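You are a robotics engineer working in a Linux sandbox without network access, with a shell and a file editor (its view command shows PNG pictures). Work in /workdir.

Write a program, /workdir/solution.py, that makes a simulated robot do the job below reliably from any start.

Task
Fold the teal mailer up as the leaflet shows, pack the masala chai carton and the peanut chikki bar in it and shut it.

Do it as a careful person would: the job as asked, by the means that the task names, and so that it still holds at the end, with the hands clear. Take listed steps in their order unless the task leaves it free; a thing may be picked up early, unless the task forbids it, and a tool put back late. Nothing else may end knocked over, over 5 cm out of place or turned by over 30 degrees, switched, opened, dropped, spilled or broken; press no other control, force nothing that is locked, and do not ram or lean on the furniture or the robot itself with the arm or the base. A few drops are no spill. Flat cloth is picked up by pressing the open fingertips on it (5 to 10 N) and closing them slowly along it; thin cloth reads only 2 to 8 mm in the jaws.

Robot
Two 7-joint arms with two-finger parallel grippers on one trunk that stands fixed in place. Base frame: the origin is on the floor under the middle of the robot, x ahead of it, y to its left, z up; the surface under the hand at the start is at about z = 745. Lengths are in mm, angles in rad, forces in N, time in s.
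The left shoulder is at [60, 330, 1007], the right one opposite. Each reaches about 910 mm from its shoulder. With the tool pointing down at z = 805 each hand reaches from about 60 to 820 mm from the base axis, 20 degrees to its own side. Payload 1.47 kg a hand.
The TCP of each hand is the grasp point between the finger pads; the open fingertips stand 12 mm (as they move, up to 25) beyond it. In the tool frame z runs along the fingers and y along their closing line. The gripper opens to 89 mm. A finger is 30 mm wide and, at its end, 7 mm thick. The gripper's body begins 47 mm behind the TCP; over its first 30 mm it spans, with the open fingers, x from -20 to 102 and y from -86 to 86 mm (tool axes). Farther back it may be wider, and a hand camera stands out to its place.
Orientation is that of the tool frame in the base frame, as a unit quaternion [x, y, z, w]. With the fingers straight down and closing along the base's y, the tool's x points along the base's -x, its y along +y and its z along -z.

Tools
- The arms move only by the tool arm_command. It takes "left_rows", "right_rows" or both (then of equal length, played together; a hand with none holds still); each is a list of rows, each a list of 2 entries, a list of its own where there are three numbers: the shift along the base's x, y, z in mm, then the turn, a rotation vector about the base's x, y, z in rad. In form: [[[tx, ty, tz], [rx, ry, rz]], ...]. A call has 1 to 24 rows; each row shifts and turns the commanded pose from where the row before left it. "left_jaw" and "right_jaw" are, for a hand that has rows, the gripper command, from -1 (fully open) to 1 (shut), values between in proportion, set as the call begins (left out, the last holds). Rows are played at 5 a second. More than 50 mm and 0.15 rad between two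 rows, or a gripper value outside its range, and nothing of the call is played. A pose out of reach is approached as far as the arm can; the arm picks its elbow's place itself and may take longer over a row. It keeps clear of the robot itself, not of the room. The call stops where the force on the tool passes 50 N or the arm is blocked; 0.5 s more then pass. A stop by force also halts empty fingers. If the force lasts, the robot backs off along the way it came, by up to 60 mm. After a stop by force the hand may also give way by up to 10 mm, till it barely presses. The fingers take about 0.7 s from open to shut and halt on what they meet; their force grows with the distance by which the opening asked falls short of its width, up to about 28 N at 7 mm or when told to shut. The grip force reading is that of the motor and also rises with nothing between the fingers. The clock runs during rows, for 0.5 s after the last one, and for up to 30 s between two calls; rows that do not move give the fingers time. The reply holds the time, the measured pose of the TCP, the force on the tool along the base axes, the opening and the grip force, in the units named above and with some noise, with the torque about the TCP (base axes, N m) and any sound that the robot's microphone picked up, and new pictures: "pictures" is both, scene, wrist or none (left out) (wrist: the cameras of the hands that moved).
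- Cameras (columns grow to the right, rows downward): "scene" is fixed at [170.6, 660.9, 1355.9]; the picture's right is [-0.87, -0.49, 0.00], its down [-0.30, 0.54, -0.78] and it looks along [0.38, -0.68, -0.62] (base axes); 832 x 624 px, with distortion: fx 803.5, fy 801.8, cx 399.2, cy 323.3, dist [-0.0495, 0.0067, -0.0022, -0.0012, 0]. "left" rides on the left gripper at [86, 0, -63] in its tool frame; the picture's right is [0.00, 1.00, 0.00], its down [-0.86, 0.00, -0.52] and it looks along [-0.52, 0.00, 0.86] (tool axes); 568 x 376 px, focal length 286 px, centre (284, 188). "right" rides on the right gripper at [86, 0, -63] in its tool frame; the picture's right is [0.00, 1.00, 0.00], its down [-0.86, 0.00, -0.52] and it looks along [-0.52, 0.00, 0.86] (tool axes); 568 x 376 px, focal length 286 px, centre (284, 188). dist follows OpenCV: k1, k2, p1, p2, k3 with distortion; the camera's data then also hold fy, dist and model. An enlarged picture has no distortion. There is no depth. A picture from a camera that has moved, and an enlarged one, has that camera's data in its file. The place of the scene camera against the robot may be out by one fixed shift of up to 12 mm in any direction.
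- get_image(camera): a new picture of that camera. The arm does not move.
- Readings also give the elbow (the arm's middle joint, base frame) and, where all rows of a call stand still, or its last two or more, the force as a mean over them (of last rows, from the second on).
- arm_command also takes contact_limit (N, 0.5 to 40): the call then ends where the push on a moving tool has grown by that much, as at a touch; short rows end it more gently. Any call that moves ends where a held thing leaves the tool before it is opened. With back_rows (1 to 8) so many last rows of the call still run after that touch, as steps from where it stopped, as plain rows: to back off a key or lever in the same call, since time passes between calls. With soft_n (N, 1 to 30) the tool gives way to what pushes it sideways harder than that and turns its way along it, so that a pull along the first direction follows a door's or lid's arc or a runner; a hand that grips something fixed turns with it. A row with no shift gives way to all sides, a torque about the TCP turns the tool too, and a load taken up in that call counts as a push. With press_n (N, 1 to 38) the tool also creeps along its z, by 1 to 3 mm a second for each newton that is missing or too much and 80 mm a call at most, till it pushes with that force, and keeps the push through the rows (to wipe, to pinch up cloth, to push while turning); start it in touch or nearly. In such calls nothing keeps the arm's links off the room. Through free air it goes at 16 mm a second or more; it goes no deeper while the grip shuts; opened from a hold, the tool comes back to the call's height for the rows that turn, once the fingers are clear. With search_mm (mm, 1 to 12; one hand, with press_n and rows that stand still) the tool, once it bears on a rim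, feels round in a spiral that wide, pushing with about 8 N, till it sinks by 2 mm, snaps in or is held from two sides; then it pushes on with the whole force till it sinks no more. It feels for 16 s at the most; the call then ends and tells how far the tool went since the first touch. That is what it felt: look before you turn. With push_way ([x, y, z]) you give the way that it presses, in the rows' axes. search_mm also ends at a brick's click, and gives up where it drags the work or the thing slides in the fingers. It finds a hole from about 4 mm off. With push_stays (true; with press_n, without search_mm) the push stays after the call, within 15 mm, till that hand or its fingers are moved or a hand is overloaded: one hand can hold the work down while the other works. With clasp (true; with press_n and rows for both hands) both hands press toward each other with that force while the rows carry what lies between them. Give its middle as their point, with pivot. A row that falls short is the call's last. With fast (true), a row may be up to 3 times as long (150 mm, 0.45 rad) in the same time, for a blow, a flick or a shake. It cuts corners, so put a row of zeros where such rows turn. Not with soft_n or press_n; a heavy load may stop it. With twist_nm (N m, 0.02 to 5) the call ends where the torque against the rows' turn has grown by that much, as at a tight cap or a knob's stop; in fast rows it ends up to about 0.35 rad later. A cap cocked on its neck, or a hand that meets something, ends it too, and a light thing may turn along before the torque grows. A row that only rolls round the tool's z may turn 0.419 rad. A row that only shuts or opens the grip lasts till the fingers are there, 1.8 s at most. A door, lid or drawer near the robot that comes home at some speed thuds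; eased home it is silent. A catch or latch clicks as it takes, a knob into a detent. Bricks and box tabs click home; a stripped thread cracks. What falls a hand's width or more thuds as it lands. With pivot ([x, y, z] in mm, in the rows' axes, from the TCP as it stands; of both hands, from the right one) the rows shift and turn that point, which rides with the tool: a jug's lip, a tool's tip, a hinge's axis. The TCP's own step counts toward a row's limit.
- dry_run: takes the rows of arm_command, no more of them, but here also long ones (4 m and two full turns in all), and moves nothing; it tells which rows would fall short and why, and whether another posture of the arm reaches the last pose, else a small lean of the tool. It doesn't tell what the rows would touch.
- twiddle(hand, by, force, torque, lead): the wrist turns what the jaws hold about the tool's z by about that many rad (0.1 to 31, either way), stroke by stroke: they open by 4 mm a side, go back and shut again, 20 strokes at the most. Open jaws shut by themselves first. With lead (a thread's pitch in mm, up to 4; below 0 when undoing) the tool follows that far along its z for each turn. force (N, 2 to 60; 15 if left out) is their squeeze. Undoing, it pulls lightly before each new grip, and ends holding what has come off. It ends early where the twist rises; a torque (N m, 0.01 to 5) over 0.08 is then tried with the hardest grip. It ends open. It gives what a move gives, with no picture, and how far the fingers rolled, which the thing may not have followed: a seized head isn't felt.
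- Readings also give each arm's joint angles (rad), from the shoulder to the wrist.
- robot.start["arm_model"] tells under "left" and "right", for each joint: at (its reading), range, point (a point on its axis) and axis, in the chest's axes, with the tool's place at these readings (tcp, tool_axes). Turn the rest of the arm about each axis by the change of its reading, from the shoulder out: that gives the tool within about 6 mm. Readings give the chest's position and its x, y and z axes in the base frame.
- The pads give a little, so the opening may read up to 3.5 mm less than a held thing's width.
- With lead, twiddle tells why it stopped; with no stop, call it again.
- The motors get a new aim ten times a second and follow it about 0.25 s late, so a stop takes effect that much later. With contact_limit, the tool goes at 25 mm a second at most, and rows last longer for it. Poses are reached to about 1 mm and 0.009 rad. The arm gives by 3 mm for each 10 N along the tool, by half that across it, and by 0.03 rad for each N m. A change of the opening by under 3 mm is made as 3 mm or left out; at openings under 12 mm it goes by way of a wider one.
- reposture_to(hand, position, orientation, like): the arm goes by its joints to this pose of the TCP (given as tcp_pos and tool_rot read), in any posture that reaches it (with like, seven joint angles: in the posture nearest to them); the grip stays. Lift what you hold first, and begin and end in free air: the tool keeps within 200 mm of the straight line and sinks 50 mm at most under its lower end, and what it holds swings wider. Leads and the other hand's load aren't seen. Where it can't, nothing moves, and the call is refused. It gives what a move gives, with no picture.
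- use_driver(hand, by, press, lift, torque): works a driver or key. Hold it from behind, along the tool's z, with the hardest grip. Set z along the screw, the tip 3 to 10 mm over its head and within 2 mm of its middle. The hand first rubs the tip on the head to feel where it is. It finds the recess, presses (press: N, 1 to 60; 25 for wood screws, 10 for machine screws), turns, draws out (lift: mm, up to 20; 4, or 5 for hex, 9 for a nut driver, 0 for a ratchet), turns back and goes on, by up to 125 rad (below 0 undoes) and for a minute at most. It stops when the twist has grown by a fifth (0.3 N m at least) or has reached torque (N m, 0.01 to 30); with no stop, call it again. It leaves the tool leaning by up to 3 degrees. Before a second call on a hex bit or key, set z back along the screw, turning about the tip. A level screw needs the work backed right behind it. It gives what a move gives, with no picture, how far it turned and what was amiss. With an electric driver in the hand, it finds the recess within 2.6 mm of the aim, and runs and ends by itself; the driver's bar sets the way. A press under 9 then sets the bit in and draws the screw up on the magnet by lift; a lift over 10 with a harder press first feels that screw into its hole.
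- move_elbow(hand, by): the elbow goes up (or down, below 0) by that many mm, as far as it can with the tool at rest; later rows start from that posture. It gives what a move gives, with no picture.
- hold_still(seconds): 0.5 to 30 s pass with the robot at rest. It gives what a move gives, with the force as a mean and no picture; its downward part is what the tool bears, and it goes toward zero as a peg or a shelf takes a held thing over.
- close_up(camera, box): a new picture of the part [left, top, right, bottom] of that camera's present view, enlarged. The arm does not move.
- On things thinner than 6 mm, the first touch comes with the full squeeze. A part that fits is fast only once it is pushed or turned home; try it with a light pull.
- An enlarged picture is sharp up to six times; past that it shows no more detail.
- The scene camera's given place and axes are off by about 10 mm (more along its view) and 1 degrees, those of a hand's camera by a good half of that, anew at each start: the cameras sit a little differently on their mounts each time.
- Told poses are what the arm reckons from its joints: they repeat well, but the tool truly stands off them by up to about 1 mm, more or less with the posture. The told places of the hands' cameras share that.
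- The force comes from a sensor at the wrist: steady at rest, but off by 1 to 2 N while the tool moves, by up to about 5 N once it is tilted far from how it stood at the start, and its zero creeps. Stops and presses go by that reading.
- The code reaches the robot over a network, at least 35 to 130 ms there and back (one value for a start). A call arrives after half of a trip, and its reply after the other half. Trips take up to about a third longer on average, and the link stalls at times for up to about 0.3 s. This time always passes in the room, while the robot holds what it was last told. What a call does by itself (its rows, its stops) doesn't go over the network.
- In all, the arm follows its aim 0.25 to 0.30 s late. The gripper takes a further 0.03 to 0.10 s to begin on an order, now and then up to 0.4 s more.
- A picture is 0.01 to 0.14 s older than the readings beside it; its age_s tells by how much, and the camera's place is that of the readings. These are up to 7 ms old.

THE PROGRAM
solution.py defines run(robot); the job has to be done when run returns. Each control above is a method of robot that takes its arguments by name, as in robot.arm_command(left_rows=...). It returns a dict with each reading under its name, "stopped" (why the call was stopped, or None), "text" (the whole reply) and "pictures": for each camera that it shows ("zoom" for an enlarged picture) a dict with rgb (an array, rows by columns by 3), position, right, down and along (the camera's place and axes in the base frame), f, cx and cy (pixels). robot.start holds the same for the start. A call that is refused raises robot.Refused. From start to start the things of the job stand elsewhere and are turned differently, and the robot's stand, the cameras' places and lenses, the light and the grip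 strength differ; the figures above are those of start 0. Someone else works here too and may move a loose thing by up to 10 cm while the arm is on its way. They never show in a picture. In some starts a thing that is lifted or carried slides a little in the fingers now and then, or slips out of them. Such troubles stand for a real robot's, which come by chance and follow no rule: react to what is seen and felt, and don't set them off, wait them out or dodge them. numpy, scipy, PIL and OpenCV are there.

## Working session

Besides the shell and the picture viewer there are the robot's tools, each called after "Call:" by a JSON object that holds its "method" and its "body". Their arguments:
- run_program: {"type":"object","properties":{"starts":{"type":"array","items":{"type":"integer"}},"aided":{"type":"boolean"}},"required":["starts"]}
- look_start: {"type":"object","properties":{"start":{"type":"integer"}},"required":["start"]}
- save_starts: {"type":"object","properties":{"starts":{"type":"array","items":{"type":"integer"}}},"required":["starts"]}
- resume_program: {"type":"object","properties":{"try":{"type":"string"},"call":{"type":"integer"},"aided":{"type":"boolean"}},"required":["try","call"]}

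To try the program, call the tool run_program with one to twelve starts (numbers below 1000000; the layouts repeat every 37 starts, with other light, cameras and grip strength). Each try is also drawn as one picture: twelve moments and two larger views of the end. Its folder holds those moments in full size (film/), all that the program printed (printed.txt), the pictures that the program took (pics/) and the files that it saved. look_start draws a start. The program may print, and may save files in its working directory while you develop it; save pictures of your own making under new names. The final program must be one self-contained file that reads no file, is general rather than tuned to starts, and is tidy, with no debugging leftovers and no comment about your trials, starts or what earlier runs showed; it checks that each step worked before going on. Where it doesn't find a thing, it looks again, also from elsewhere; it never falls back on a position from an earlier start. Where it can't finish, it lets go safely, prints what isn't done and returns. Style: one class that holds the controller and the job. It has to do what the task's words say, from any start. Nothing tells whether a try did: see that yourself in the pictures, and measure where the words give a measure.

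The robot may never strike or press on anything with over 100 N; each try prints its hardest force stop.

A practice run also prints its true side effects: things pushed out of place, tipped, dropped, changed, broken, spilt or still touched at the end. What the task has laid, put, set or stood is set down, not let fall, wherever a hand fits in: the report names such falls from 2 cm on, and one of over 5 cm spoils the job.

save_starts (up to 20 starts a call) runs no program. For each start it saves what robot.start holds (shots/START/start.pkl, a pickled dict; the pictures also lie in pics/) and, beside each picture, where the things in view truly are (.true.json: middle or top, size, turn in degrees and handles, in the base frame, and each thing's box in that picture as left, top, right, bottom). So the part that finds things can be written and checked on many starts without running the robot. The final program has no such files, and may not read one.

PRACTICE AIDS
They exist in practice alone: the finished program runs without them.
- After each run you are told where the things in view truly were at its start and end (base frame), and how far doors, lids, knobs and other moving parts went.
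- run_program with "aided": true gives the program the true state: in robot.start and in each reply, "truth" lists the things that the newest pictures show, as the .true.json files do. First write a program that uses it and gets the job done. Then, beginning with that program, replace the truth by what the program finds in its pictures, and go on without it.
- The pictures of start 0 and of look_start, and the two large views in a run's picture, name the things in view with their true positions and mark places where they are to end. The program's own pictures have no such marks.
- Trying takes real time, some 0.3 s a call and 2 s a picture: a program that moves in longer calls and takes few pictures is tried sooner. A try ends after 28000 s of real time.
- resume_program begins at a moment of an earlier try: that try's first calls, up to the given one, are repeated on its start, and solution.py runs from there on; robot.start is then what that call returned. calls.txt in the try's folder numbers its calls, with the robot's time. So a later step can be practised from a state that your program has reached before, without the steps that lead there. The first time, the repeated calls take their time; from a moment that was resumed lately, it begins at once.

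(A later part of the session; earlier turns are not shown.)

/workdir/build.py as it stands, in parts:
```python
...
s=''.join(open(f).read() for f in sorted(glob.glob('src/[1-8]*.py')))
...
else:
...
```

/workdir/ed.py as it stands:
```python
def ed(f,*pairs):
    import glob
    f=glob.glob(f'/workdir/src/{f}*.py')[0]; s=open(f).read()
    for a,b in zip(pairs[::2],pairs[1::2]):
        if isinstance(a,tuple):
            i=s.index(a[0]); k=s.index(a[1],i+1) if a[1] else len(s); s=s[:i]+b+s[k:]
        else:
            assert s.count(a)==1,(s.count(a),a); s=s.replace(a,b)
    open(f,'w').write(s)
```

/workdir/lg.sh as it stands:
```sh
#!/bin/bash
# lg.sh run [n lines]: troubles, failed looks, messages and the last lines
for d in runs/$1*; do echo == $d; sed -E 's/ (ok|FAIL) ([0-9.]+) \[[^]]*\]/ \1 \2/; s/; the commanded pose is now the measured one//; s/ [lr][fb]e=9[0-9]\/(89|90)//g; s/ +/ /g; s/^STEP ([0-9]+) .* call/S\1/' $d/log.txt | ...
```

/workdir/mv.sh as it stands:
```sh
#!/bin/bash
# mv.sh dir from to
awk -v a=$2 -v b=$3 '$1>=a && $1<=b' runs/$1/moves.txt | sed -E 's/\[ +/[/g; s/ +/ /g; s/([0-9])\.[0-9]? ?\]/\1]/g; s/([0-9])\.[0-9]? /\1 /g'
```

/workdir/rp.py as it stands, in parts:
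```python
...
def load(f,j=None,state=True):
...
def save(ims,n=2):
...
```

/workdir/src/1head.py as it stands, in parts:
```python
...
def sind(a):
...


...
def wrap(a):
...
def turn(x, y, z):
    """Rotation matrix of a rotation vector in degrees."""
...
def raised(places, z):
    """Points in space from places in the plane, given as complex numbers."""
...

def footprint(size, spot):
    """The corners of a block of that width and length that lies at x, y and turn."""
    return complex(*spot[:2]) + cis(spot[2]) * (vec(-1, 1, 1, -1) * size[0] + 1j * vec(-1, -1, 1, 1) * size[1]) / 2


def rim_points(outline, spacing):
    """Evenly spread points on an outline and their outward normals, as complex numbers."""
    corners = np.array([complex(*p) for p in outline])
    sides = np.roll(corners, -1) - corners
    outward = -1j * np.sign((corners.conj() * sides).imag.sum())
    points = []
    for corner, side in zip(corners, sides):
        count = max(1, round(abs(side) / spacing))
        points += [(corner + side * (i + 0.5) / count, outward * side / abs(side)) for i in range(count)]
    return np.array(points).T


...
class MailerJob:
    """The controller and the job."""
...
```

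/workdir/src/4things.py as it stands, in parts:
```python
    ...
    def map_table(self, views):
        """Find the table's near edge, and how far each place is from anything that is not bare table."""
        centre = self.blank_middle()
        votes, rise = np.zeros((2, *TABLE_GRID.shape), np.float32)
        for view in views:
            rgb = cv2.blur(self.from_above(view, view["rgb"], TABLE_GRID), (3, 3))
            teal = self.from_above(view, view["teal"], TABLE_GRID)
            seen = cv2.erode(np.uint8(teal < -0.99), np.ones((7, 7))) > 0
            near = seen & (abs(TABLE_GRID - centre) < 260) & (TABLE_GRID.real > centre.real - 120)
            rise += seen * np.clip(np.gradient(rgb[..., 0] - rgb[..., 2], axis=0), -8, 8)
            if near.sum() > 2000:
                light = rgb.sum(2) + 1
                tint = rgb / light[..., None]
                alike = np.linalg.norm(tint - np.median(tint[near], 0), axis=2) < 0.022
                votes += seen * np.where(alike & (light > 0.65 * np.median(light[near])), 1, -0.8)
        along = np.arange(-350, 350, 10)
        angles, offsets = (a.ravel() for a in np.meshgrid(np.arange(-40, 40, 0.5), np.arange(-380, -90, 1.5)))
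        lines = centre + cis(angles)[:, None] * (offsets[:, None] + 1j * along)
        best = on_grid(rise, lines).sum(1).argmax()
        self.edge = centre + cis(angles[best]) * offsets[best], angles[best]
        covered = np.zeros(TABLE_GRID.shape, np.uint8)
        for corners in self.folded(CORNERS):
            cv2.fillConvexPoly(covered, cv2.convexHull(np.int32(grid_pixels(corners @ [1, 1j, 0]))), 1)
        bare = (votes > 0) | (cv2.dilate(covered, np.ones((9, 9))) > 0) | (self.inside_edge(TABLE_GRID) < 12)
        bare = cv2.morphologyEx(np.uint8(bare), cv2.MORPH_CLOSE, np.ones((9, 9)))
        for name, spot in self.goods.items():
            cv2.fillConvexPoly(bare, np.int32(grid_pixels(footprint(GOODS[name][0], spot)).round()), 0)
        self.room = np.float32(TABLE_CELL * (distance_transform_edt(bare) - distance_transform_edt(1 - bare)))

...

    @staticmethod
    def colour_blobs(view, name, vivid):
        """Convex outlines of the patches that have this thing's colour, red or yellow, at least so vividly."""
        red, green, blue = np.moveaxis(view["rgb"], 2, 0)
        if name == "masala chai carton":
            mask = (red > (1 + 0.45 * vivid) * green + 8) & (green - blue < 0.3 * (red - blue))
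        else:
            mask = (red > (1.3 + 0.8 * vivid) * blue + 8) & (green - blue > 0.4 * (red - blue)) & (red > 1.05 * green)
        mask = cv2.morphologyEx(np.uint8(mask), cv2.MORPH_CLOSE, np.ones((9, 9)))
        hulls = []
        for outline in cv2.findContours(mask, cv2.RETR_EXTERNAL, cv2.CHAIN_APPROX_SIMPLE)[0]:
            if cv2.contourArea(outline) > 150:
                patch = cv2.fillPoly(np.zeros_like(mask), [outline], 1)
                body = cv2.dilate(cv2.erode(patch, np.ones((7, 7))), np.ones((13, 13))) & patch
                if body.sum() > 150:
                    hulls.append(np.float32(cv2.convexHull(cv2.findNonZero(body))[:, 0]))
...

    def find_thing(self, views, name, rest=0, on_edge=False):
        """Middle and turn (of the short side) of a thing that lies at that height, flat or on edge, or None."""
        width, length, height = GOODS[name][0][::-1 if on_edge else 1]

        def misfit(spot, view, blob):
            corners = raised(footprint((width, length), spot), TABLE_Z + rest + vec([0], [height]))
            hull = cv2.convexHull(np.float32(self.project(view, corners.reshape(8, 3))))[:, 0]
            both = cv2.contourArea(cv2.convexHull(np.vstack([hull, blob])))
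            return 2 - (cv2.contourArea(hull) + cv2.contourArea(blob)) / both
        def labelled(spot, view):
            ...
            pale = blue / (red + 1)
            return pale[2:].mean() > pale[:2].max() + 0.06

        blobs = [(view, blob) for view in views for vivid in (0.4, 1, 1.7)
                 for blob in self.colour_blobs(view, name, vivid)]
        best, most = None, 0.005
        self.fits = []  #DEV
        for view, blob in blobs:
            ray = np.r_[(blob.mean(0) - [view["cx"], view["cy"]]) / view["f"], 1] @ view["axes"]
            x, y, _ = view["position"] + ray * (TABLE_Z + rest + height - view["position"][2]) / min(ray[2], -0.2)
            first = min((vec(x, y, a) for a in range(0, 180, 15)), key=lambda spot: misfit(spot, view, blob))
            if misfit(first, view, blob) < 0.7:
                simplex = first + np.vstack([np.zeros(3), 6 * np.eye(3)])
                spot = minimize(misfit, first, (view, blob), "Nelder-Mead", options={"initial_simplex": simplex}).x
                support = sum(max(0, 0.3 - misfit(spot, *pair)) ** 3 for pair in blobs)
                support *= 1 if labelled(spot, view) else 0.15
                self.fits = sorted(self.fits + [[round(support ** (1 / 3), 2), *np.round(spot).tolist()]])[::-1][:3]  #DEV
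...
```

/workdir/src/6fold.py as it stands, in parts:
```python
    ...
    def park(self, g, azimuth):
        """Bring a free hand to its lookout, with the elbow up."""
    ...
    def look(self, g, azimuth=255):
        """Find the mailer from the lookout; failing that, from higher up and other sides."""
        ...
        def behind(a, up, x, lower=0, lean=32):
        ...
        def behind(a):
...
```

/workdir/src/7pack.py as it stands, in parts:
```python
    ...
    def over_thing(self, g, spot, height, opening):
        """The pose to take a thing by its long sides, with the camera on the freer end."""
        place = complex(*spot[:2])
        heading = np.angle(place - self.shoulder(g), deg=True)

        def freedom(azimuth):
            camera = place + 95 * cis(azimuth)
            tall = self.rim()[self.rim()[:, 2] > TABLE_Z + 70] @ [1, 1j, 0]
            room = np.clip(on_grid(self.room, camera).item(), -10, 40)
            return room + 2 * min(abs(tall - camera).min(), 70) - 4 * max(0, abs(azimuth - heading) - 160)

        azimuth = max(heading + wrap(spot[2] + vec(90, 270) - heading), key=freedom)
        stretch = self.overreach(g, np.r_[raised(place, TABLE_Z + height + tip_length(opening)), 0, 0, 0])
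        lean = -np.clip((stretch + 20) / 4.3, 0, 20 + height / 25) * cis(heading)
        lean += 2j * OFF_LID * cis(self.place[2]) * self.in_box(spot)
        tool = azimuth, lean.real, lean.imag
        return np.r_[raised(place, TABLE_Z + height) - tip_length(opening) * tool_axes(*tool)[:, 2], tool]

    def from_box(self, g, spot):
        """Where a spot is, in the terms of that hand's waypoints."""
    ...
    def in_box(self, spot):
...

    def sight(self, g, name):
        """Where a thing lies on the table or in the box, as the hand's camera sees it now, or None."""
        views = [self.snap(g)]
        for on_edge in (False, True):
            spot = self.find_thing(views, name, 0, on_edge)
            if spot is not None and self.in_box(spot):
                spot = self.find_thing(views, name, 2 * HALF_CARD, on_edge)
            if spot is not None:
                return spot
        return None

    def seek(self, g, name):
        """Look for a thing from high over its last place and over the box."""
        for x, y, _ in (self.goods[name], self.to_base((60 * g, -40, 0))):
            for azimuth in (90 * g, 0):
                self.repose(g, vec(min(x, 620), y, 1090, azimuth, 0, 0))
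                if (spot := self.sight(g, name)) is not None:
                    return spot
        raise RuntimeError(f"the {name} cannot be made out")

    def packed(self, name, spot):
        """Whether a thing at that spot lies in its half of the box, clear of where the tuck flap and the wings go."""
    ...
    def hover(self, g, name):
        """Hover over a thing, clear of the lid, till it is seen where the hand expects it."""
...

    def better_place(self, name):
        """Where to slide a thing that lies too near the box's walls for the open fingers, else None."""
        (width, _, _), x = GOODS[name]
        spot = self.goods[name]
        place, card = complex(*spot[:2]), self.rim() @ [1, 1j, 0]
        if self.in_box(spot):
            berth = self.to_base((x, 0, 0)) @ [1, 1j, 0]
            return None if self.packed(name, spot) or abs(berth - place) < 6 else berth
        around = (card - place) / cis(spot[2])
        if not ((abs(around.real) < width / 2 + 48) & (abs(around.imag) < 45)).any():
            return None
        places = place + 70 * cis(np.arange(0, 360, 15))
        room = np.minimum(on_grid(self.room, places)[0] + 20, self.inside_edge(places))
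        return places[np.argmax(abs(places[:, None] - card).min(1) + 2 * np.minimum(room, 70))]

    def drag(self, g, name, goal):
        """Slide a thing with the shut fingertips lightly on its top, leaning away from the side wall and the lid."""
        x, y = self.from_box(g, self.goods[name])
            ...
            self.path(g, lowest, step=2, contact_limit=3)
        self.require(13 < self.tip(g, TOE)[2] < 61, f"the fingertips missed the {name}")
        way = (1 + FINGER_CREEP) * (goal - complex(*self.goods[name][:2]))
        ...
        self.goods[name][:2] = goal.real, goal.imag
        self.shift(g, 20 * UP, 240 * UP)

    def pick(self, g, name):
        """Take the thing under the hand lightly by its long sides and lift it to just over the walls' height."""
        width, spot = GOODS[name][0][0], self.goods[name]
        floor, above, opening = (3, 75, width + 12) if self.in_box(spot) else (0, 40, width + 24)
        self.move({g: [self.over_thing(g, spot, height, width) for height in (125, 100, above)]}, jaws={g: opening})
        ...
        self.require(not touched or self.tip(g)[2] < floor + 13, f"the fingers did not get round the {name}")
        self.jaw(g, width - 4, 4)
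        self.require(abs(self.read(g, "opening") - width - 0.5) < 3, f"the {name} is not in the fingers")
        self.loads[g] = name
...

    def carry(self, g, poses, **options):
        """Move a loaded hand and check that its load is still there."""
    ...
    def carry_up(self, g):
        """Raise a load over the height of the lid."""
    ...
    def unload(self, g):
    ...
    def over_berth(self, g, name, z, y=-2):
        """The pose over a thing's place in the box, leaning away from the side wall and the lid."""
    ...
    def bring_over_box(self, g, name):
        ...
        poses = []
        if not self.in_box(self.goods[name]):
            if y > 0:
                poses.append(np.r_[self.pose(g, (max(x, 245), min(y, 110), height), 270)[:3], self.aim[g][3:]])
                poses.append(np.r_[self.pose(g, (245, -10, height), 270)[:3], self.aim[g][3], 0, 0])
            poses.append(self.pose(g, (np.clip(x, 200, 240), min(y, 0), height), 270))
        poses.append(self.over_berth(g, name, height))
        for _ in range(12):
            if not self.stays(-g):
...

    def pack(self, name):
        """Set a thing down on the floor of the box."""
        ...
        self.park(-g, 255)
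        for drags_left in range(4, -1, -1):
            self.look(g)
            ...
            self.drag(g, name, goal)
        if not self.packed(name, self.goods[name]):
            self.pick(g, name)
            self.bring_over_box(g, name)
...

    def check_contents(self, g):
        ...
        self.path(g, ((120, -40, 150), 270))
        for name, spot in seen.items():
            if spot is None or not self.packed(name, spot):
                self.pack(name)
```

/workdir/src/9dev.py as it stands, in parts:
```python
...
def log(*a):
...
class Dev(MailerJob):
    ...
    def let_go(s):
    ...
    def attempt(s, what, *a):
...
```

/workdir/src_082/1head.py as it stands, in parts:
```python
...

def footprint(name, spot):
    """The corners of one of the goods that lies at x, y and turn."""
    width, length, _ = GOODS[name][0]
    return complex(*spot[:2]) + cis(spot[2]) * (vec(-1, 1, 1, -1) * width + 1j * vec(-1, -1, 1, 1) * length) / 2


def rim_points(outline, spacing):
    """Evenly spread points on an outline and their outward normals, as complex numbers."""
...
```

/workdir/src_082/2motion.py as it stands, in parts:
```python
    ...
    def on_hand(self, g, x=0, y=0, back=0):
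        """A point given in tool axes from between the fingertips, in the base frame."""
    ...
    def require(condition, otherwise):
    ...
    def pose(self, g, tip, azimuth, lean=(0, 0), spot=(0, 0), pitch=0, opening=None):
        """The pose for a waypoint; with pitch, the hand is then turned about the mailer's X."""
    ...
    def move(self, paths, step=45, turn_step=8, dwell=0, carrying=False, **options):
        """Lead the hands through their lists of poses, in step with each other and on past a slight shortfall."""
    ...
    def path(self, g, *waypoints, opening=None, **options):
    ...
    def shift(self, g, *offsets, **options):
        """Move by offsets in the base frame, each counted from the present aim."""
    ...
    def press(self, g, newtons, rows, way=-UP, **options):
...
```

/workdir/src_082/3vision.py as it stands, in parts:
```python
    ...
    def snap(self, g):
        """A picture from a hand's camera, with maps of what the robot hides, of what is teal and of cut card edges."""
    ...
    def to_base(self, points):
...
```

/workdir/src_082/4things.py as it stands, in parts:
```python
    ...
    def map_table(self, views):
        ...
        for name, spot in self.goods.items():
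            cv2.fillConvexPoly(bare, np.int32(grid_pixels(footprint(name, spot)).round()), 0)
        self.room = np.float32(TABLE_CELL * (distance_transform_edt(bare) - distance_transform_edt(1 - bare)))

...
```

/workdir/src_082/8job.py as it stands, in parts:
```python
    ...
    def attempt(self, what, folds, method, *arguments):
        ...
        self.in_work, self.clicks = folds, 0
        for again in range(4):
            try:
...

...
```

Call:
{"method": "resume_program", "body": {"try": "083_start1015", "call": 117, "aided": true}}

```text
start 1015: the program ran to its end; ended at 790 s after 341 calls; force stops 0; side effects: gift tea was dropped, not set down; masala chai carton was let fall 6 cm into its place; picture: runs/086_start1015/film.png
truly, at the start (base frame, mm): teal mailer middle [515.0, 84.0, 746.0], turned -106.0 degrees; masala chai carton middle [527.0, 375.0, 755.0], turned -120.0 degrees; teal mailer inside top [518.0, 83.0, 748.0], turned -106.0 degrees; peanut chikki bar middle [600.0, -195.0, 753.0], turned -76.0 degrees; teal mailer right wall top middle [472.0, -70.0, 746.0], turned to 0.0 degrees (shut 90.0, open 0.0); teal mailer right inner wall middle [463.0, -103.0, 746.0], turned to 0.0 degrees (shut 90.0, open 0.0); teal mailer right outer wall middle [481.0, -37.0, 746.0], turned to -0.0 degrees (shut 90.0, open 0.0); teal mailer right front ear middle [400.0, -4.0, 746.0], turned to -0.0 degrees (shut 90.0, open 0.0); teal mailer right back ear middle [567.0, -50.0, 746.0], turned to 0.0 degrees (shut 90.0, open 0.0); teal mailer left front ear middle [462.0, 218.0, 746.0], turned to -0.0 degrees (shut 90.0, open 0.0); teal mailer front wall middle [430.0, 107.0, 746.0], turned to 0.0 degrees (shut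 90.0, open 0.0); teal mailer back wall middle [600.0, 60.0, 746.0], turned to -0.0 degrees (shut 90.0, open 0.0); teal mailer right lid wing middle [655.0, -64.0, 746.0], turned to 0.0 degrees (shut 90.0, open 0.0); teal mailer left wall top middle [557.0, 238.0, 746.0], turned to 0.0 degrees (shut 90.0, open 0.0); teal mailer left outer wall middle [548.0, 204.0, 746.0], turned to -0.0 degrees (shut 90.0, open 0.0); teal mailer left inner wall middle [567.0, 271.0, 746.0], turned to 0.0 degrees (shut 90.0, open 0.0)
truly, at the end (base frame, mm): teal mailer middle [464.0, -24.0, 746.0], turned -82.0 degrees; masala chai carton middle [452.0, 16.0, 758.0], turned 98.0 degrees; teal mailer inside top [468.0, -23.0, 748.0], turned -82.0 degrees; peanut chikki bar middle [468.0, -63.0, 756.0], turned -82.0 degrees; teal mailer lid middle [520.0, -16.0, 864.0], turned to -1.1 degrees (shut 90.0, open 0.0); teal mailer tuck flap middle [521.0, -16.0, 947.0], turned to -0.0 degrees (shut 90.0, open 0.0); teal mailer right lid wing middle [534.0, -120.0, 865.0], turned to 0.1 degrees (shut 90.0, open 0.0); teal mailer right wall top middle [476.0, -113.0, 810.0], turned to 85.3 degrees (shut 90.0, open 0.0); teal mailer right inner wall middle [475.0, -109.0, 779.0], turned to 94.0 degrees (shut 90.0, open 0.0); teal mailer front wall middle [408.0, -31.0, 778.0], turned to 90.1 degrees (shut 90.0, open 0.0); teal mailer right outer wall middle [476.0, -116.0, 778.0], turned to 89.6 degrees (shut 90.0, open 0.0); teal mailer right back ear middle [507.0, -109.0, 777.0], turned to 89.5 degrees (shut 90.0, open 0.0); teal mailer back wall middle [519.0, -16.0, 778.0], turned to 90.3 degrees (shut 90.0, open 0.0); teal mailer left wall top middle [451.0, 66.0, 810.0], turned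 to 85.2 degrees (shut 90.0, open 0.0); teal mailer left lid wing middle [506.0, 88.0, 865.0], turned to -0.2 degrees (shut 90.0, open 0.0); teal mailer left inner wall middle [452.0, 62.0, 779.0], turned to 94.1 degrees (shut 90.0, open 0.0)
truly, parts that move: teal mailer right wall top turns from 90 (shut) to 0 (open) degrees: 0 at the start, -0.1 to 99.2 on the way, 85.3 at the end; teal mailer right inner wall turns from 90 (shut) to 0 (open) degrees: 0 at the start, 0 to 109 on the way, 94 at the end; teal mailer right outer wall turns from 90 (shut) to 0 (open) degrees: -0 at the start, -0.3 to 90.4 on the way, 89.6 at the end; teal mailer right front ear turns from 90 (shut) to 0 (open) degrees: -0 at the start, -21.2 to 162.2 on the way, 89.5 at the end; teal mailer right back ear turns from 90 (shut) to 0 (open) degrees: 0 at the start, -62.6 to 159.3 on the way, 89.5 at the end; teal mailer left front ear turns from 90 (shut) to 0 (open) degrees: -0 at the start, -21.2 to 160.4 on the way, 89.5 at the end; teal mailer front wall turns from 90 (shut) to 0 (open) degrees: 0 at the start, 0 to 144.1 on the way, 90.1 at the end; teal mailer back wall turns from 90 (shut) to 0 (open) degrees: -0 at the start, -0 to 157.5 on the way, 90.3 at the end
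Trouble in packing the masala chai carton: test drop 112.
Trouble in packing the masala chai carton: test drop 94.
Trouble in packing the masala chai carton: test drop 82.
Trouble in packing the peanut chikki bar: test drop 100.
Trouble in packing the peanut chikki bar: the fingers did not get round the peanut chikki bar.
Trouble in packing the peanut chikki bar: the fingers did not get round the peanut chikki bar.
Trouble in packing the peanut chikki bar: the fingers did not get round the peanut chikki bar.
Trouble in packing the peanut chikki bar: the fingers did not get round the peanut chikki bar.
Not done: packing the peanut chikki bar, checking the contents, folding the tuck flap, folding the left lid wing, folding the right lid wing, lowering the lid, tucking the lid in.
```

```bash
cd /workdir && cat > dl.sh <<'E'
#!/bin/bash
d=$(ls -d runs/$1*|head -1)
(grep -E "sight|DROP|TROUBLE|!|FAIL|STEP" $d/log.txt | grep -v "as much as" | awk '{n=0; for(i=1;i<=NF;i++) if($i~/^[0-9]{3}$/ || $i~/^[0-9][0-9][0-9]$/){n=$i;break}; if($1=="DROP")n=l; l=n; print n, $0}'; ./mv.sh $(basename $d) 0 9999 | grep " drag " | awk '{print $1, $0}' | sed -E 's/ [rl]\[13[5-9] -6[5-8] 23[3-6]\] F[^w]*w[-0-9.]*//' | awk '{c[$5]++; k[NR]=$0} END{for(i=1;i<=NR;i++) print k[i]}' | grep -vE "\[[-0-9]+ [-0-9]+ (2[0-9][0-9]|8[3-7])\] F") | sort -s -n -k1,1 | cut -d' ' -f2- | sed -E 's/ +/ /g; s/\[ /[/g; s/\. / /g; s/\.\]/]/g' | cut -c1-130
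E
chmod +x dl.sh; ./lg.sh 086 0 | head -5; grep -m4 "B=" runs/086*/log.txt | sed -E 's/ +/ /g' | cut -c1-140;  ./dl.sh 086
```

```text
== runs/086_start1015
S10 TROUBLE 199 test drop 112
S10 TROUBLE 269 test drop 94
S10 TROUBLE 327 test drop 82
S11 TROUBLE 364 test drop 100
 look 121 l ok 0.84 [0.3 0.4 0.1] [461.5 -8.5 277.2] err [ 1.4 -1.6 -0.2 0. ] F=81/80 B=86/nan rO=0/0 lbe=96/89
 look 124 r ok 0.88 [0.4 0.4 0.2] [461.8 -8.5 277.3] err [-0.5 0.3 -0.3 0. ] F=81/89 B=85/85 rO=0/0 lbe=96/89
 look 130 r ok 0.82 [0.4 0.4 0.2] [461.4 -7.9 277.2] err [ 0. -0.4 -0.2 0. ] F=90/89 B=93/92 rO=0/nan lbe=96/89
 look 152 r ok 0.91 [0.4 0.4 0.4] [461.1 -7.1 277.5] err [-0.1 -0.1 -0.5 0. ] F=91/90 B=92/91 rO=89/nan rT=93/85 rI=86/94 lbe=96/89
STEP 9 rolling the right side wall call 117 t 230.2
 ! 145 ['heard: click, click']
STEP 10 rolling the left side wall call 152 t 298.8
 ! 175 ['heard: click, click']
DROP ('masala chai carton', 112, -4, 0)
 sight 191 [-367.4 113.1 -37.3] [0.38] [-367 115 10 -38 0]
TROUBLE 199 test drop 112
 sight 210 [-118.4 -5 -5 ] [0.19] [-117 -5 25 -5 90]
213 397 drag 1244 l[119 9 88] F[1 0 0] w0.0
214 402 drag 1245 l[118 9 53] F[1 0 0] w0.0
215 405 drag 1248 l[196 -0 36] F[1 0 0] w0.0
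 sight 222 [-151.7 -7.1 -4.5] [0.21] [-150 -8 10 -5 180]
 sight 225 [-151.2 -7.2 -4.7] [0.21] [-150 -8 10 -5 180]
228 426 drag 1244 l[151 7 88] F[0 0 0] w0.0
229 431 drag 1245 l[151 6 40] F[0 0 0] w0.0
230 434 drag 1245 l[151 7 22] F[0 0 0] w0.0
231 438 drag 1248 l[228 17 22] F[1 0 3] w0.0
 sight 238 [-224.3 3.1 -3.6] [0.2] [-223 2 10 -4 180]
 sight 256 [-29.3 -0.6 0 ] [0.2] [-29 -3 13 -1 180]
DROP ('masala chai carton', 94, -4, 0)
 sight 263 [-28.3 -0.6 -0.3] [0.2] [-28 -3 13 -1 180]
TROUBLE 269 test drop 94
 sight 280 [-147.9 -8.7 -7.4] [0.35] [-148 -9 10 -8 0]
 sight 283 [-148.7 -8.3 -7.6] [0.39] [-148 -9 10 -8 0]
286 515 drag 1244 l[148 5 88] F[0 0 0] w0.0
287 520 drag 1245 l[149 5 41] F[0 0 0] w0.0
288 523 drag 1245 l[148 5 22] F[-0 0 0] w0.0
289 527 drag 1248 l[225 17 22] F[2 0 5] w0.0
 sight 296 [-222.6 1.3 -10.8] [0.39] [-223 2 10 -11 0]
 sight 314 [-28.8 -1.2 -0 ] [0.39] [-28 -3 13 -0 0]
DROP ('masala chai carton', 82, -4, 0)
 sight 321 [-27.6 -0.5 -0.5] [0.38] [-27 -4 13 -1 0]
TROUBLE 327 test drop 82
 sight 338 [-40.3 -4.2 -0.2] [0.18] [-39 -7 13 -1 180]
 sight 341 [-39.8 -4.4 -0.5] [0.2] [-39 -7 13 -1 180]
STEP 11 packing the masala chai carton call 342 t 599.9
 sight 348 [-40.6 -4.9 -0.5] [0.2] [-39 -8 13 -0 180]
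DROP ('peanut chikki bar', 100, -4, 0)
 sight 355 [208.5 106.4 5.8] [0.37] [209 107 8 6 0]
TROUBLE 364 test drop 100
 sight 375 [142.6 -7 6 ] [0.2] [142 -7 8 6 180]
 sight 378 [141.7 -6.8 6 ] [0.2] [142 -7 8 6 180]
381 659 drag 1244 r[141 7 88] F[-0 0 -0] w0
382 665 drag 1245 r[141 7 40] F[-0 -0 -0] w0
383 668 drag 1245 r[141 8 20] F[-0 -0 0] w0
384 671 drag 1248 r[218 -2 20] F[-2 0 3] w0
 sight 391 [213.3 -18.1 24.7] [0.19] [213 -18 8 25 180]
 sight 406 [41.3 -1.7 -0.1] [0.2] [41 -2 11 0 180]
DROP ('peanut chikki bar', 78, -4, 0)
 sight 413 [40.4 -0.1 0.3] [0.19] [40 -1 11 1 180]
TROUBLE 415 the fingers did not get round the peanut chikki bar
 sight 426 [40.3 1.2 0.4] [0.19] [40 -0 11 1 180]
TROUBLE 428 the fingers did not get round the peanut chikki bar
 sight 439 [40.5 0.5 0.4] [0.19] [39 -1 11 1 180]
TROUBLE 441 the fingers did not get round the peanut chikki bar
 sight 452 [40.8 0.2 0.8] [0.2] [40 -1 11 -0 180]
TROUBLE 454 the fingers did not get round the peanut chikki bar
```

```bash
cd /workdir && python3 - <<'E'
from ed import ed
ed('1','OFF_LID = -3 ','OFF_LID = -3.5 ')
ed('6','behind(min(98, 179 - self.folds["back"]))','behind(97)')
ed('4','''                support *= 1 if labelled(spot, view) else 0.15
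''','''                expected = name in self.goods and np.linalg.norm((spot - self.goods[name])[:2]) < 90
                support *= 1 if labelled(spot, view) else 0.6 if expected else 0.15
''')
ed('7','''        lean += 2j * OFF_LID * cis(self.place[2]) * self.in_box(spot)
''','''        if self.in_box(spot):
            lean = cis(self.place[2]) * complex(-self.from_box(1, spot)[0] / 6, 2 * OFF_LID)
''')
E
sed -i '1s/.*/DROPS = [("masala chai carton", 20, -8, 30), ("masala chai carton", -30, -25, 0), ("peanut chikki bar", 72, -4, 0), ("peanut chikki bar", 3, -4, 0), ("peanut chikki bar", -25, -4, 0), ("peanut chikki bar", 87, -4, 0)]/' x_drop.py
python3 build.py trouble=30 last=13 from=runs/083_start1017/s11.pkl extra=x_drop.py
```

```text
resume at call 182
```

Call:
{"method": "resume_program", "body": {"try": "083_start1017", "call": 182, "aided": true}}

```text
start 1017: the program ran to its end; ended at 952 s after 306 calls; force stops 0; side effects: masala chai carton was let fall 3 cm into its place; picture: runs/087_start1017/film.png
truly, at the start (base frame, mm): teal mailer middle [564.0, -215.0, 746.0], turned -82.0 degrees; masala chai carton middle [667.0, 37.0, 755.0], turned -138.0 degrees; teal mailer inside top [568.0, -215.0, 748.0], turned -82.0 degrees; peanut chikki bar middle [512.0, -503.0, 753.0], turned 46.0 degrees; steel gathiya die middle [452.0, -678.0, 767.0], turned -13.0 degrees; teal mailer right front ear middle [494.0, -341.0, 746.0], turned to -0.0 degrees (shut 90.0, open 0.0); teal mailer right inner wall middle [591.0, -408.0, 746.0], turned to 0.0 degrees (shut 90.0, open 0.0); teal mailer right wall top middle [586.0, -374.0, 746.0], turned to 0.0 degrees (shut 90.0, open 0.0); die rest middle [497.0, -688.0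, 755.0], turned -103.0 degrees; press cap middle [366.0, -746.0, 793.0], turned -13.0 degrees; brass sev die middle [542.0, -699.0, 767.0], turned -13.0 degrees; teal mailer right outer wall middle [581.0, -339.0, 746.0], turned to -0.0 degrees (shut 90.0, open 0.0); teal mailer front wall middle [477.0, -228.0, 746.0], turned to 0.0 degrees (shut 90.0, open 0.0)
truly, at the end (base frame, mm): teal mailer middle [510.0, -135.0, 746.0], turned -111.0 degrees; masala chai carton middle [481.0, -151.0, 785.0], turned -110.0 degrees; teal mailer inside top [514.0, -136.0, 748.0], turned -111.0 degrees; peanut chikki bar middle [512.0, -503.0, 753.0], turned 46.0 degrees; teal mailer tuck flap middle [559.0, -153.0, 947.0], turned to 0.4 degrees (shut 90.0, open 0.0); teal mailer right lid wing middle [525.0, -253.0, 865.0], turned to 0.0 degrees (shut 90.0, open 0.0); teal mailer right wall top middle [479.0, -219.0, 810.0], turned to 84.5 degrees (shut 90.0, open 0.0); teal mailer lid middle [562.0, -154.0, 864.0], turned to 1.5 degrees (shut 90.0, open 0.0); teal mailer right outer wall middle [478.0, -222.0, 778.0], turned to 89.6 degrees (shut 90.0, open 0.0); teal mailer right inner wall middle [480.0, -216.0, 779.0], turned to 94.8 degrees (shut 90.0, open 0.0); teal mailer left lid wing middle [598.0, -55.0, 865.0], turned to 0.7 degrees (shut 90.0, open 0.0); teal mailer right back ear middle [508.0, -230.0, 777.0], turned to 89.6 degrees (shut 90.0, open 0.0); teal mailer front wall middle [458.0, -115.0, 778.0], turned to 90.1 degrees (shut 90.0, open 0.0); teal mailer left wall top middle [542.0, -50.0, 810.0], turned to 83.1 degrees (shut 90.0, open 0.0); teal mailer back wall middle [563.0, -155.0, 778.0], turned to 90.1 degrees (shut 90.0, open 0.0); teal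 mailer left inner wall middle [541.0, -54.0, 779.0], turned to 96.2 degrees (shut 90.0, open 0.0)
truly, parts that move: teal mailer right front ear turns from 90 (shut) to 0 (open) degrees: -0 at the start, -26.3 to 161.3 on the way, 89.5 at the end; teal mailer right inner wall turns from 90 (shut) to 0 (open) degrees: 0 at the start, 0 to 108.7 on the way, 94.8 at the end; teal mailer right wall top turns from 90 (shut) to 0 (open) degrees: 0 at the start, 0 to 99 on the way, 84.5 at the end; teal mailer right outer wall turns from 90 (shut) to 0 (open) degrees: -0 at the start, -0 to 90.4 on the way, 89.6 at the end; teal mailer front wall turns from 90 (shut) to 0 (open) degrees: 0 at the start, 0 to 146 on the way, 90.1 at the end; teal mailer left inner wall turns from 90 (shut) to 0 (open) degrees: 0 at the start, 0 to 109 on the way, 96.2 at the end; teal mailer left wall top turns from 90 (shut) to 0 (open) degrees: 0 at the start, -0.1 to 98.4 on the way, 83.1 at the end; teal mailer left front ear turns from 90 (shut) to 0 (open) degrees: -0 at the start, -26.3 to 162.9 on the way, 89.5 at the end
Trouble in packing the masala chai carton: test drop 20.
Trouble in packing the masala chai carton: the fingers did not get round the masala chai carton.
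Trouble in packing the masala chai carton: the fingers did not get round the masala chai carton.
Trouble in packing the masala chai carton: test drop -30.
Trouble in packing the masala chai carton: the masala chai carton cannot be made out.
Trouble in packing the masala chai carton: the masala chai carton cannot be made out.
Trouble in packing the masala chai carton: the masala chai carton cannot be made out.
Not done: packing the masala chai carton, packing the peanut chikki bar, checking the contents, folding the tuck flap, folding the left lid wing, folding the right lid wing, lowering the lid, tucking the lid in.
```

```bash
cd /workdir && ./dl.sh 087
```

```text
DROP ('masala chai carton', 20, -8, 30)
 sight 191 [-188.4 124.2 -35 ] [0.38] [-189 123 10 -35 0]
TROUBLE 200 test drop 20
 sight 212 [-22.3 -5.4 -22.8] [0.37] [-23 -6 13 -22 0]
216 442 drag 1247 l[21 9 40] F[0 -0 0] w0.0
217 444 drag 1247 l[22 9 26] F[0 -0 0] w0.0
218 445 drag 1250 l[29 15 26] F[1 0 2] w0.0
 sight 225 [-22.7 -5.3 -22.7] [0.37] [-23 -6 13 -22 0]
228 467 drag 1246 l[22 9 88] F[0 -0 0] w0.0
229 472 drag 1247 l[22 9 40] F[-0 -0 0] w0.0
230 475 drag 1247 l[21 9 26] F[0 -0 0] w0.0
231 476 drag 1250 l[29 15 26] F[-1 -5 12] w0.0
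 sight 238 [-22.5 -4.4 -23 ] [0.37] [-23 -6 13 -22 0]
 sight 251 [-22.8 -5.7 -22.9] [0.36] [-23 -6 13 -22 0]
 sight 264 [-22.8 -6 -23.2] [0.37] [-24 -6 13 -22 0]
TROUBLE 266 the fingers did not get round the masala chai carton
 sight 278 [-21.7 -5.3 -23.4] [0.36] [-23 -7 13 -23 0]
 sight 291 [-21.3 -5.7 -23.4] [0.36] [-22 -7 13 -23 0]
 sight 304 [-22.2 -5.9 -23.1] [0.37] [-22 -7 13 -23 0]
 sight 317 [-22.1 -5.6 -23.4] [0.36] [-22 -6 13 -23 0]
 sight 330 [-21.2 -6.4 -23.1] [0.36] [-22 -7 13 -23 0]
TROUBLE 332 the fingers did not get round the masala chai carton
 sight 344 [-24 -5 -22.5] [0.37] [-24 -7 13 -22 0]
 sight 357 [-22.9 -5.3 -22.7] [0.37] [-24 -7 13 -22 0]
 sight 370 [-23.6 -6.1 -22.6] [0.37] [-23 -6 13 -22 0]
 sight 383 [-23.7 -5 -22.7] [0.37] [-24 -6 13 -22 0]
 sight 396 [-23.6 -5.9 -22.4] [0.37] [-24 -6 13 -22 0]
 sight 408 [-30.7 2.9 -0.7] [0.38] [-31 -0 13 -1 0]
DROP ('masala chai carton', -30, -25, 0)
 sight 415 [-31.5 0.5 -0.4] [0.38] [-32 -2 13 -1 0]
TROUBLE 421 test drop -30
 sight 432 False [0.0] [26 -24 40 1 50]
 ! 433 ['left hand out of reach, approached as far as the arm can: row 4 (row 4: the arm is stretched; short by 17.0 mm and 0.0 ra
 sight 435 False [0.0] [26 -24 40 1 50]
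 sight 437 False [0.0] [26 -24 40 1 50]
 sight 439 False [0.0] [26 -24 40 1 50]
 sight 441 False [0.0] [26 -24 40 1 50]
TROUBLE 441 the masala chai carton cannot be made out
 ! 452 ['left hand out of reach, approached as far as the arm can: row 1 (row 1: the arm is stretched; short by 6.0 mm and 0.0 rad
 sight 454 False [0.0] [24 -24 40 0 50]
 ! 455 ['left hand out of reach, approached as far as the arm can: row 4 (row 4: the arm is stretched; short by 19.0 mm and 0.0 ra
 sight 457 False [0.0] [24 -24 40 0 50]
 sight 459 False [0.0] [24 -24 40 0 50]
 sight 461 False [0.0] [24 -24 40 0 50]
 sight 463 False [0.0] [24 -24 40 0 50]
TROUBLE 463 the masala chai carton cannot be made out
 sight 475 False [0.0] [25 -23 40 0 50]
 ! 476 ['left hand out of reach, approached as far as the arm can: row 4 (row 4: the arm is stretched; short by 14.0 mm and 0.0 ra
 sight 478 False [0.0] [25 -23 40 0 50]
 sight 480 False [0.0] [25 -23 40 0 50]
 sight 482 False [0.0] [25 -23 40 0 50]
 sight 484 False [0.0] [25 -23 40 0 50]
TROUBLE 484 the masala chai carton cannot be made out
```

```bash
cd /workdir && ./mv.sh 087_start1017 263 266; ./mv.sh 087_start1017 331 332; ./mv.sh 087_start1017 397 407;  ./mv.sh 087_start1017 416 418; python3 - <<'E'
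from rp import *
P=sorted(glob.glob('runs/087_start1017/pics/*scene.png')); print(P)
a=cv2.resize(cv2.imread(P[2])[60:340,330:753,::-1],(568,376),interpolation=cv2.INTER_CUBIC)
save([a,pickle.load(open('runs/087_start1017/v432.pkl','rb'))['picture']['rgb']])
E
```

```text
263 545 hover 1213 r[138 -71 235] F[0 1 -0] w0 l[28 8 131] F[0 -0 3] w74.1
265 547 pick 1258 r[138 -71 235] F[0 0 -0] w0 l[23 -5 77] F[0 -0 0] w62.1
266 551 pick 1260 r[138 -71 235] F[0 0 -0] w0 l[21 -6 27] F[-0 -0 2] w62.4
331 681 pick 1258 r[134 -66 234] F[0 1 0] w0 l[20 -6 77] F[0 -0 -0] w62.1
332 686 pick 1260 r[134 -66 234] F[0 1 -0] w0 l[20 -6 23] F[0 -0 0] w62.1
397 821 pick 1258 r[133 -63 235] F[-0 1 -0] w0 l[23 -6 77] F[0 0 0] w62.1
398 826 pick 1260 r[133 -63 235] F[-0 1 -0] w0 l[24 -5 13] F[0 -0 0] w62.1
399 828 pick 1262 r[133 -63 235] F[-0 1 -0] w0 l[24 -5 11] F[0 -0 0] w50.7
400 829 carry 1270 r[133 -63 235] F[-0 1 -0] w0 l[23 -5 95] F[0 0 -0] w50.7
402 831 carry 1270 r[132 -59 235] F[-0 1 -0] w0 l[32 -1 97] F[0 -0 0] w50.7
404 835 carry 1270 r[132 -59 235] F[-0 1 -0] w0 l[30 -1 30] F[0 -0 -0] w50.7
405 840 carry 1270 r[132 -59 235] F[0 1 -0] w0 l[30 -0 11] F[0 -0 0] w50.4
406 841 unload 1282 r[132 -59 235] F[-0 1 -0] w0 l[30 -0 13] F[0 -0 0] w57.6
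407 842 pack 1336 r[132 -59 235] F[0 1 -0] w0 l[29 13 129] F[0 -0 -0] w57.6
416 851 pick 1258 r[131 -60 235] F[0 1 -0] w0 l[31 0 76] F[0 -0 0] w61.5
417 856 pick 1260 r[131 -60 235] F[0 1 -0] w0 l[31 0 13] F[0 -0 0] w61.5
418 857 pick 1262 r[131 -60 235] F[0 1 -0] w0 l[31 0 11] F[0 -0 0] w50.4
['runs/087_start1017/pics/240_scene.png', 'runs/087_start1017/pics/310_scene.png', 'runs/087_start1017/pics/380_scene.png', 'runs/087_start1017/pics/473_scene.png', 'runs/087_start1017/pics/493_scene.png', 'runs/087_start1017/pics/515_scene.png', 'runs/087_start1017/pics/536_scene.png']
```

View /workdir/v/a.png

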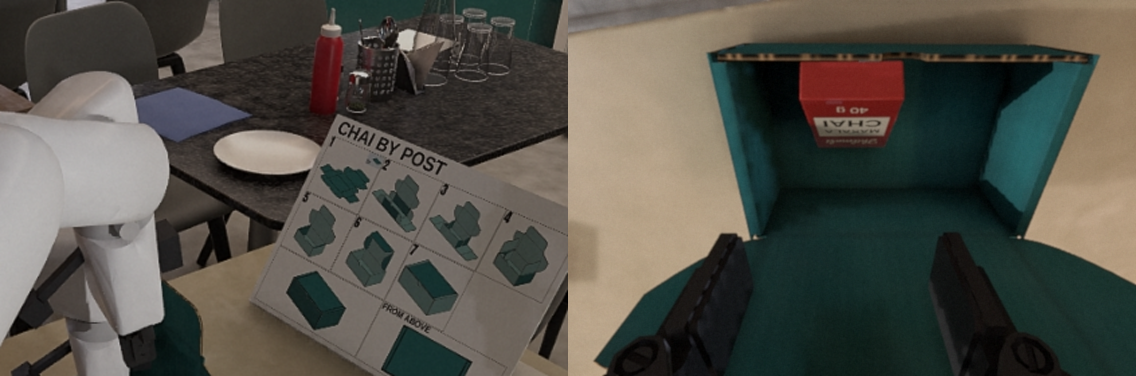

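```bash
cd /workdir && python3 - <<'E'
from ed import ed
ed('1',('def footprint(','def rim_points'),'''def footprint(name, spot):
    """The corners of one of the goods that lies at x, y and turn."""
    width, length, _ = GOODS[name][0]
    return complex(*spot[:2]) + cis(spot[2]) * (vec(-1, 1, 1, -1) * width + 1j * vec(-1, -1, 1, 1) * length) / 2


''')
ed('4','footprint(GOODS[name][0], spot)).round()','footprint(name, spot)).round()',
 ('    def find_thing(','            hull = '),'''    @staticmethod
    def blob_place(view, blob, height):
        """Where the middle of a patch is, if it lies at that height over the table."""
        moments = cv2.moments(blob)
        pixel = vec(moments["m10"], moments["m01"]) / moments["m00"]
        ray = np.r_[(pixel - [view["cx"], view["cy"]]) / view["f"], 1] @ view["axes"]
        return (view["position"] + ray * (TABLE_Z + height - view["position"][2]) / min(ray[2], -0.2))[:2]

    def find_thing(self, views, name, rest=0):
        """Middle and turn (of the short side) of a thing lying flat at that height, or None."""
        height = GOODS[name][0][2]

        def misfit(spot, view, blob):
            corners = raised(footprint(name, spot), TABLE_Z + rest + vec([0], [height]))
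''',
 ('            ray = np.r_[(blob.mean','            first ='),'''            x, y = self.blob_place(view, blob, rest + height)
''')
ed('7',('        if self.in_box(spot):\n            lean =','        tool = azimuth'),'',
 ('    def sight(','    def seek('),'''    def by_box(self, spot):
        return (abs(self.from_box(1, spot) + (0, 7)) < (180, 63)).all()

    def sight(self, g, name):
        """Where a thing lies, as the hand's camera sees it now, or None. Its turn is NaN
        if it stands on edge or leans, in the box or beside it."""
        view = self.snap(g)
        spot = self.find_thing([view], name)
        if spot is not None and self.in_box(spot):
            spot = self.find_thing([view], name, 2 * HALF_CARD)
        if spot is not None:
            return spot
        for blob in sorted(self.colour_blobs(view, name, 1), key=cv2.contourArea, reverse=True):
            spot = vec(*self.blob_place(view, blob, 40), np.nan)
            if self.by_box(spot):
                return spot
        return None

''',
 ('    def better_place(','        places = place + 70'),'''    def better_place(self, name):
        """Where to slide a thing that lies amiss in the box or too near it for the open fingers, else None."""
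        (width, _, _), x = GOODS[name]
        spot = self.goods[name]
        if self.in_box(spot):
            return None if self.packed(name, spot) else self.to_base((38 * np.sign(x), 6, 0)) @ [1, 1j, 0]
        place, card = complex(*spot[:2]), self.rim() @ [1, 1j, 0]
        if not np.isnan(spot[2]):
            around = (card - place) / cis(spot[2])
            if ((abs(around.real) > width / 2 + 48) | (abs(around.imag) > 45)).all():
                return None
''',
 ('        self.require(13 < self.tip(g, TOE)','        self.shift(g, 20 * UP, 240'),'''        self.require(13 < self.tip(g, TOE)[2] < 88, f"the fingertips missed the {name}")
        way = goal - complex(*self.goods[name][:2])
        self.press(g, 4, 6)
        self.shift(g, raised(way + 3 * way / abs(way), 0), step=5, press_n=4, push_way=[0, 0, -1])
        self.goods[name] = vec(goal.real, goal.imag, self.place[2])
''',
 ('        floor, above, opening =','        self.jaw(g, width - 4'),'''        self.move({g: [self.over_thing(g, spot, height, width) for height in (110, 95, 40)]})
        droop = 40 * sind(np.linalg.norm(self.aim[g][4:]))
        touched = self.move({g: [self.over_thing(g, spot, 4 + 0.6 * droop, width)]}, step=3, contact_limit=7)
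        self.require(not touched or self.tip(g)[2] < 13, f"the fingers did not get round the {name}")
''',
 ('        if not self.in_box(self.goods[name]):\n            if y > 0','        for _ in range(12)'),'''        if y > 0:
            poses.append(np.r_[self.pose(g, (max(x, 245), min(y, 110), height), 270)[:3], self.aim[g][3:]])
            poses.append(np.r_[self.pose(g, (245, -10, height), 270)[:3], self.aim[g][3], 0, 0])
        poses += [self.pose(g, (np.clip(x, 200, 240), min(y, 0), height), 270), self.over_berth(g, name, height)]
''',
 ('        for drags_left','        if not self.packed(name, self.goods[name]):\n            self.pick'),'''        self.slide_free(g, name)
''',
 '    def pick(','''    def slide_free(self, g, name):
        """End hovering over a thing that lies either packed or free for the fingers."""
        for _ in range(4):
            self.look(g)
            self.hover(g, name)
            if (goal := self.better_place(name)) is None:
                return
            self.drag(g, name, goal)
        raise RuntimeError(f"the {name} cannot be slid free")

    def pick(''',
 '''        for name, spot in seen.items():
            if spot is None or not self.packed(name, spot):
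                self.pack(name)
''','''        self.goods.update({name: spot for name, spot in seen.items() if spot is not None})
        for name, spot in seen.items():
            if spot is None or not self.packed(name, spot):
                self.pack(name)
''')
ed('8','for again in range(4)','for again in range(5)')
E
cat > x_drop.py <<'E'
DROPS = [("masala chai carton", -30, -25, 0), ("masala chai carton", 20, -8, 30), ("masala chai carton", 110, -4, 0), ("peanut chikki bar", 68, -4, 0), ("peanut chikki bar", 5, -4, 0), ("peanut chikki bar", -25, -4, 0), ("peanut chikki bar", 87, -4, 0), ("peanut chikki bar", 108, -4, 0)]
_att = Dev.attempt
def drop(s, name, x, y, a):
    g = 1 if GOODS[name][1] > 0 else -1; w = GOODS[name][0][0]
    s.park(-g, 255); s.look(g); s.hover(g, name); p = s.from_box(g, s.goods[name])
    if s.in_box(s.goods[name]):
        az = 270 + g * wrap(2 * (s.goods[name][2] - s.place[2])) / 2
        P = lambda z: ((*p, z), az, (-p[0] / 4.5, -6))
        s.path(g, P(130), P(75), opening=w + 14); s.path(g, P(11), step=3, contact_limit=9); s.jaw(g, w - 4, 4); s.path(g, P(90)); s.loads[g] = name; lean = P(0)[2]
    else:
        s.pick(g, name); s.carry_up(g); s.carry(g, [s.pose(g, (200, -10, 250), 270), s.pose(g, (200, -10, 82), 270)]); lean = (-3, -4)
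    s.carry(g, [s.pose(g, (x, y, 84), 270 + a, lean)])
    s.unload(g); s.goods[name][:2] = s.on_hand(g)[:2]; s.let_go()
def att(s, what, folds, method, *a):
    ok = True
    if what.startswith('packing') and s.k + 1 >= RESUME['k']:
        while ok and DROPS and DROPS[0][0] == a[0]:
            drop(s, *DROPS[0]); log('DROP', DROPS.pop(0)); ok = MailerJob.attempt(s, what, folds, method, *a)
    return ok and _att(s, what, folds, method, *a)
Dev.attempt = att
E
python3 build.py trouble=30 last=13 from=runs/083_start1017/s11.pkl extra=x_drop.py
```

```text
resume at call 182
```

Call:
{"method": "resume_program", "body": {"try": "083_start1017", "call": 182, "aided": true}}

```text
start 1017: the program ran to its end; ended at 423 s after 29 calls; force stops 0; side effects: gift box flap is still touched; gift tea was dropped, not set down; masala chai carton was let fall 5 cm into its place; picture: runs/088_start1017/film.png
truly, at the start (base frame, mm): teal mailer middle [564.0, -215.0, 746.0], turned -82.0 degrees; masala chai carton middle [667.0, 37.0, 755.0], turned -138.0 degrees; teal mailer inside top [568.0, -215.0, 748.0], turned -82.0 degrees; peanut chikki bar middle [512.0, -503.0, 753.0], turned 46.0 degrees; steel gathiya die middle [452.0, -678.0, 767.0], turned -13.0 degrees; teal mailer right front ear middle [494.0, -341.0, 746.0], turned to -0.0 degrees (shut 90.0, open 0.0); teal mailer right inner wall middle [591.0, -408.0, 746.0], turned to 0.0 degrees (shut 90.0, open 0.0); teal mailer right wall top middle [586.0, -374.0, 746.0], turned to 0.0 degrees (shut 90.0, open 0.0); die rest middle [497.0, -688.0, 755.0], turned -103.0 degrees; press cap middle [366.0, -746.0, 793.0], turned -13.0 degrees; brass sev die middle [542.0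, -699.0, 767.0], turned -13.0 degrees; teal mailer right outer wall middle [581.0, -339.0, 746.0], turned to -0.0 degrees (shut 90.0, open 0.0); teal mailer front wall middle [477.0, -228.0, 746.0], turned to 0.0 degrees (shut 90.0, open 0.0)
truly, at the end (base frame, mm): teal mailer middle [503.0, -113.0, 746.0], turned -105.0 degrees; masala chai carton middle [475.0, -140.0, 784.0], turned -105.0 degrees; teal mailer inside top [507.0, -114.0, 748.0], turned -105.0 degrees; peanut chikki bar middle [512.0, -503.0, 753.0], turned 46.0 degrees; teal mailer lid middle [558.0, -128.0, 864.0], turned to 0.9 degrees (shut 90.0, open 0.0); teal mailer tuck flap middle [557.0, -127.0, 947.0], turned to -0.0 degrees (shut 90.0, open 0.0); teal mailer right lid wing middle [531.0, -229.0, 865.0], turned to 0.0 degrees (shut 90.0, open 0.0); teal mailer right wall top middle [480.0, -200.0, 810.0], turned to 84.5 degrees (shut 90.0, open 0.0); teal mailer right inner wall middle [481.0, -197.0, 779.0], turned to 94.8 degrees (shut 90.0, open 0.0); teal mailer back wall middle [558.0, -128.0, 778.0], turned to 89.5 degrees (shut 90.0, open 0.0); teal mailer right outer wall middle [479.0, -204.0, 778.0], turned to 89.6 degrees (shut 90.0, open 0.0); teal mailer front wall middle [448.0, -99.0, 778.0], turned to 90.2 degrees (shut 90.0, open 0.0); teal mailer left lid wing middle [584.0, -26.0, 865.0], turned to 0.7 degrees (shut 90.0, open 0.0); teal mailer left wall top middle [526.0, -26.0, 810.0], turned to 83.1 degrees (shut 90.0, open 0.0); teal mailer left inner wall middle [525.0, -30.0, 779.0], turned to 96.2 degrees (shut 90.0, open 0.0); teal mailer left outer wall middle [527.0, -23.0, 778.0], turned to 89.6 degrees (shut 90.0, open 0.0)
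truly, parts that move: teal mailer right front ear turns from 90 (shut) to 0 (open) degrees: -0 at the start, -0 to -0 on the way, -0 at the end; teal mailer right inner wall turns from 90 (shut) to 0 (open) degrees: 0 at the start, 0 to 94.8 on the way, 94.8 at the end; teal mailer right wall top turns from 90 (shut) to 0 (open) degrees: 0 at the start, 0 to 84.5 on the way, 84.5 at the end; teal mailer right outer wall turns from 90 (shut) to 0 (open) degrees: -0 at the start, -0 to 89.6 on the way, 89.6 at the end; teal mailer front wall turns from 90 (shut) to 0 (open) degrees: 0 at the start, 0 to 90.3 on the way, 90.2 at the end; teal mailer left front ear turns from 90 (shut) to 0 (open) degrees: 89.5 at the start, 89.5 to 89.5 on the way, 89.5 at the end; teal mailer left inner wall turns from 90 (shut) to 0 (open) degrees: 96.2 at the start, 96.2 to 96.2 on the way, 96.2 at the end; teal mailer left outer wall turns from 90 (shut) to 0 (open) degrees: 89.6 at the start, 89.6 to 89.6 on the way, 89.6 at the end
                              ~~~~~~~~~~~~~~~~~^^^^^^^^^^^^^^^^^^^^^^^^^^^^
  File "solution.py", line 1425, in attempt
    method(*arguments)
    ~~~~~~^^^^^^^^^^^^
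  File "solution.py", line 1343, in pack
    self.slide_free(g, name)
    ~~~~~~~~~~~~~~~^^^^^^^^^
  File "solution.py", line 1273, in slide_free
    if (goal := self.better_place(name)) is None:
                ~~~~~~~~~~~~~~~~~^^^^^^
  File "solution.py", line 1240, in better_place
    return None if self.packed(name, spot) else self.to_base((38 * np.sign(x), 6, 0)) @ [1, 1j, 0]
                   ~~~~~~~~~~~^^^^^^^^^^^^
  File "solution.py", line 1211, in packed
    x, y, _ = self.to_mailer(raised(footprint(size, spot), 0)).T
                                    ~~~~~~~~~^^^^^^^^^^^^
  File "solution.py", line 148, in footprint
    width, length, _ = GOODS[name][0]
                       ~~~~~^^^^^^
KeyError: (50, 80, 20)
```

```bash
cd /workdir && ./dl.sh 088 | grep -vE " (8[6-9]|9[0-9]|40|41)\] F"
```

```text
 sight 191 [-187.3 120.5 -33.5] [0.38] [-187 120 10 -33 0]
DROP ('masala chai carton', -30, -25, 0)
 sight 211 [39.4 -32.5 nan] [0.04] [32 -21 39 -0 47]
```

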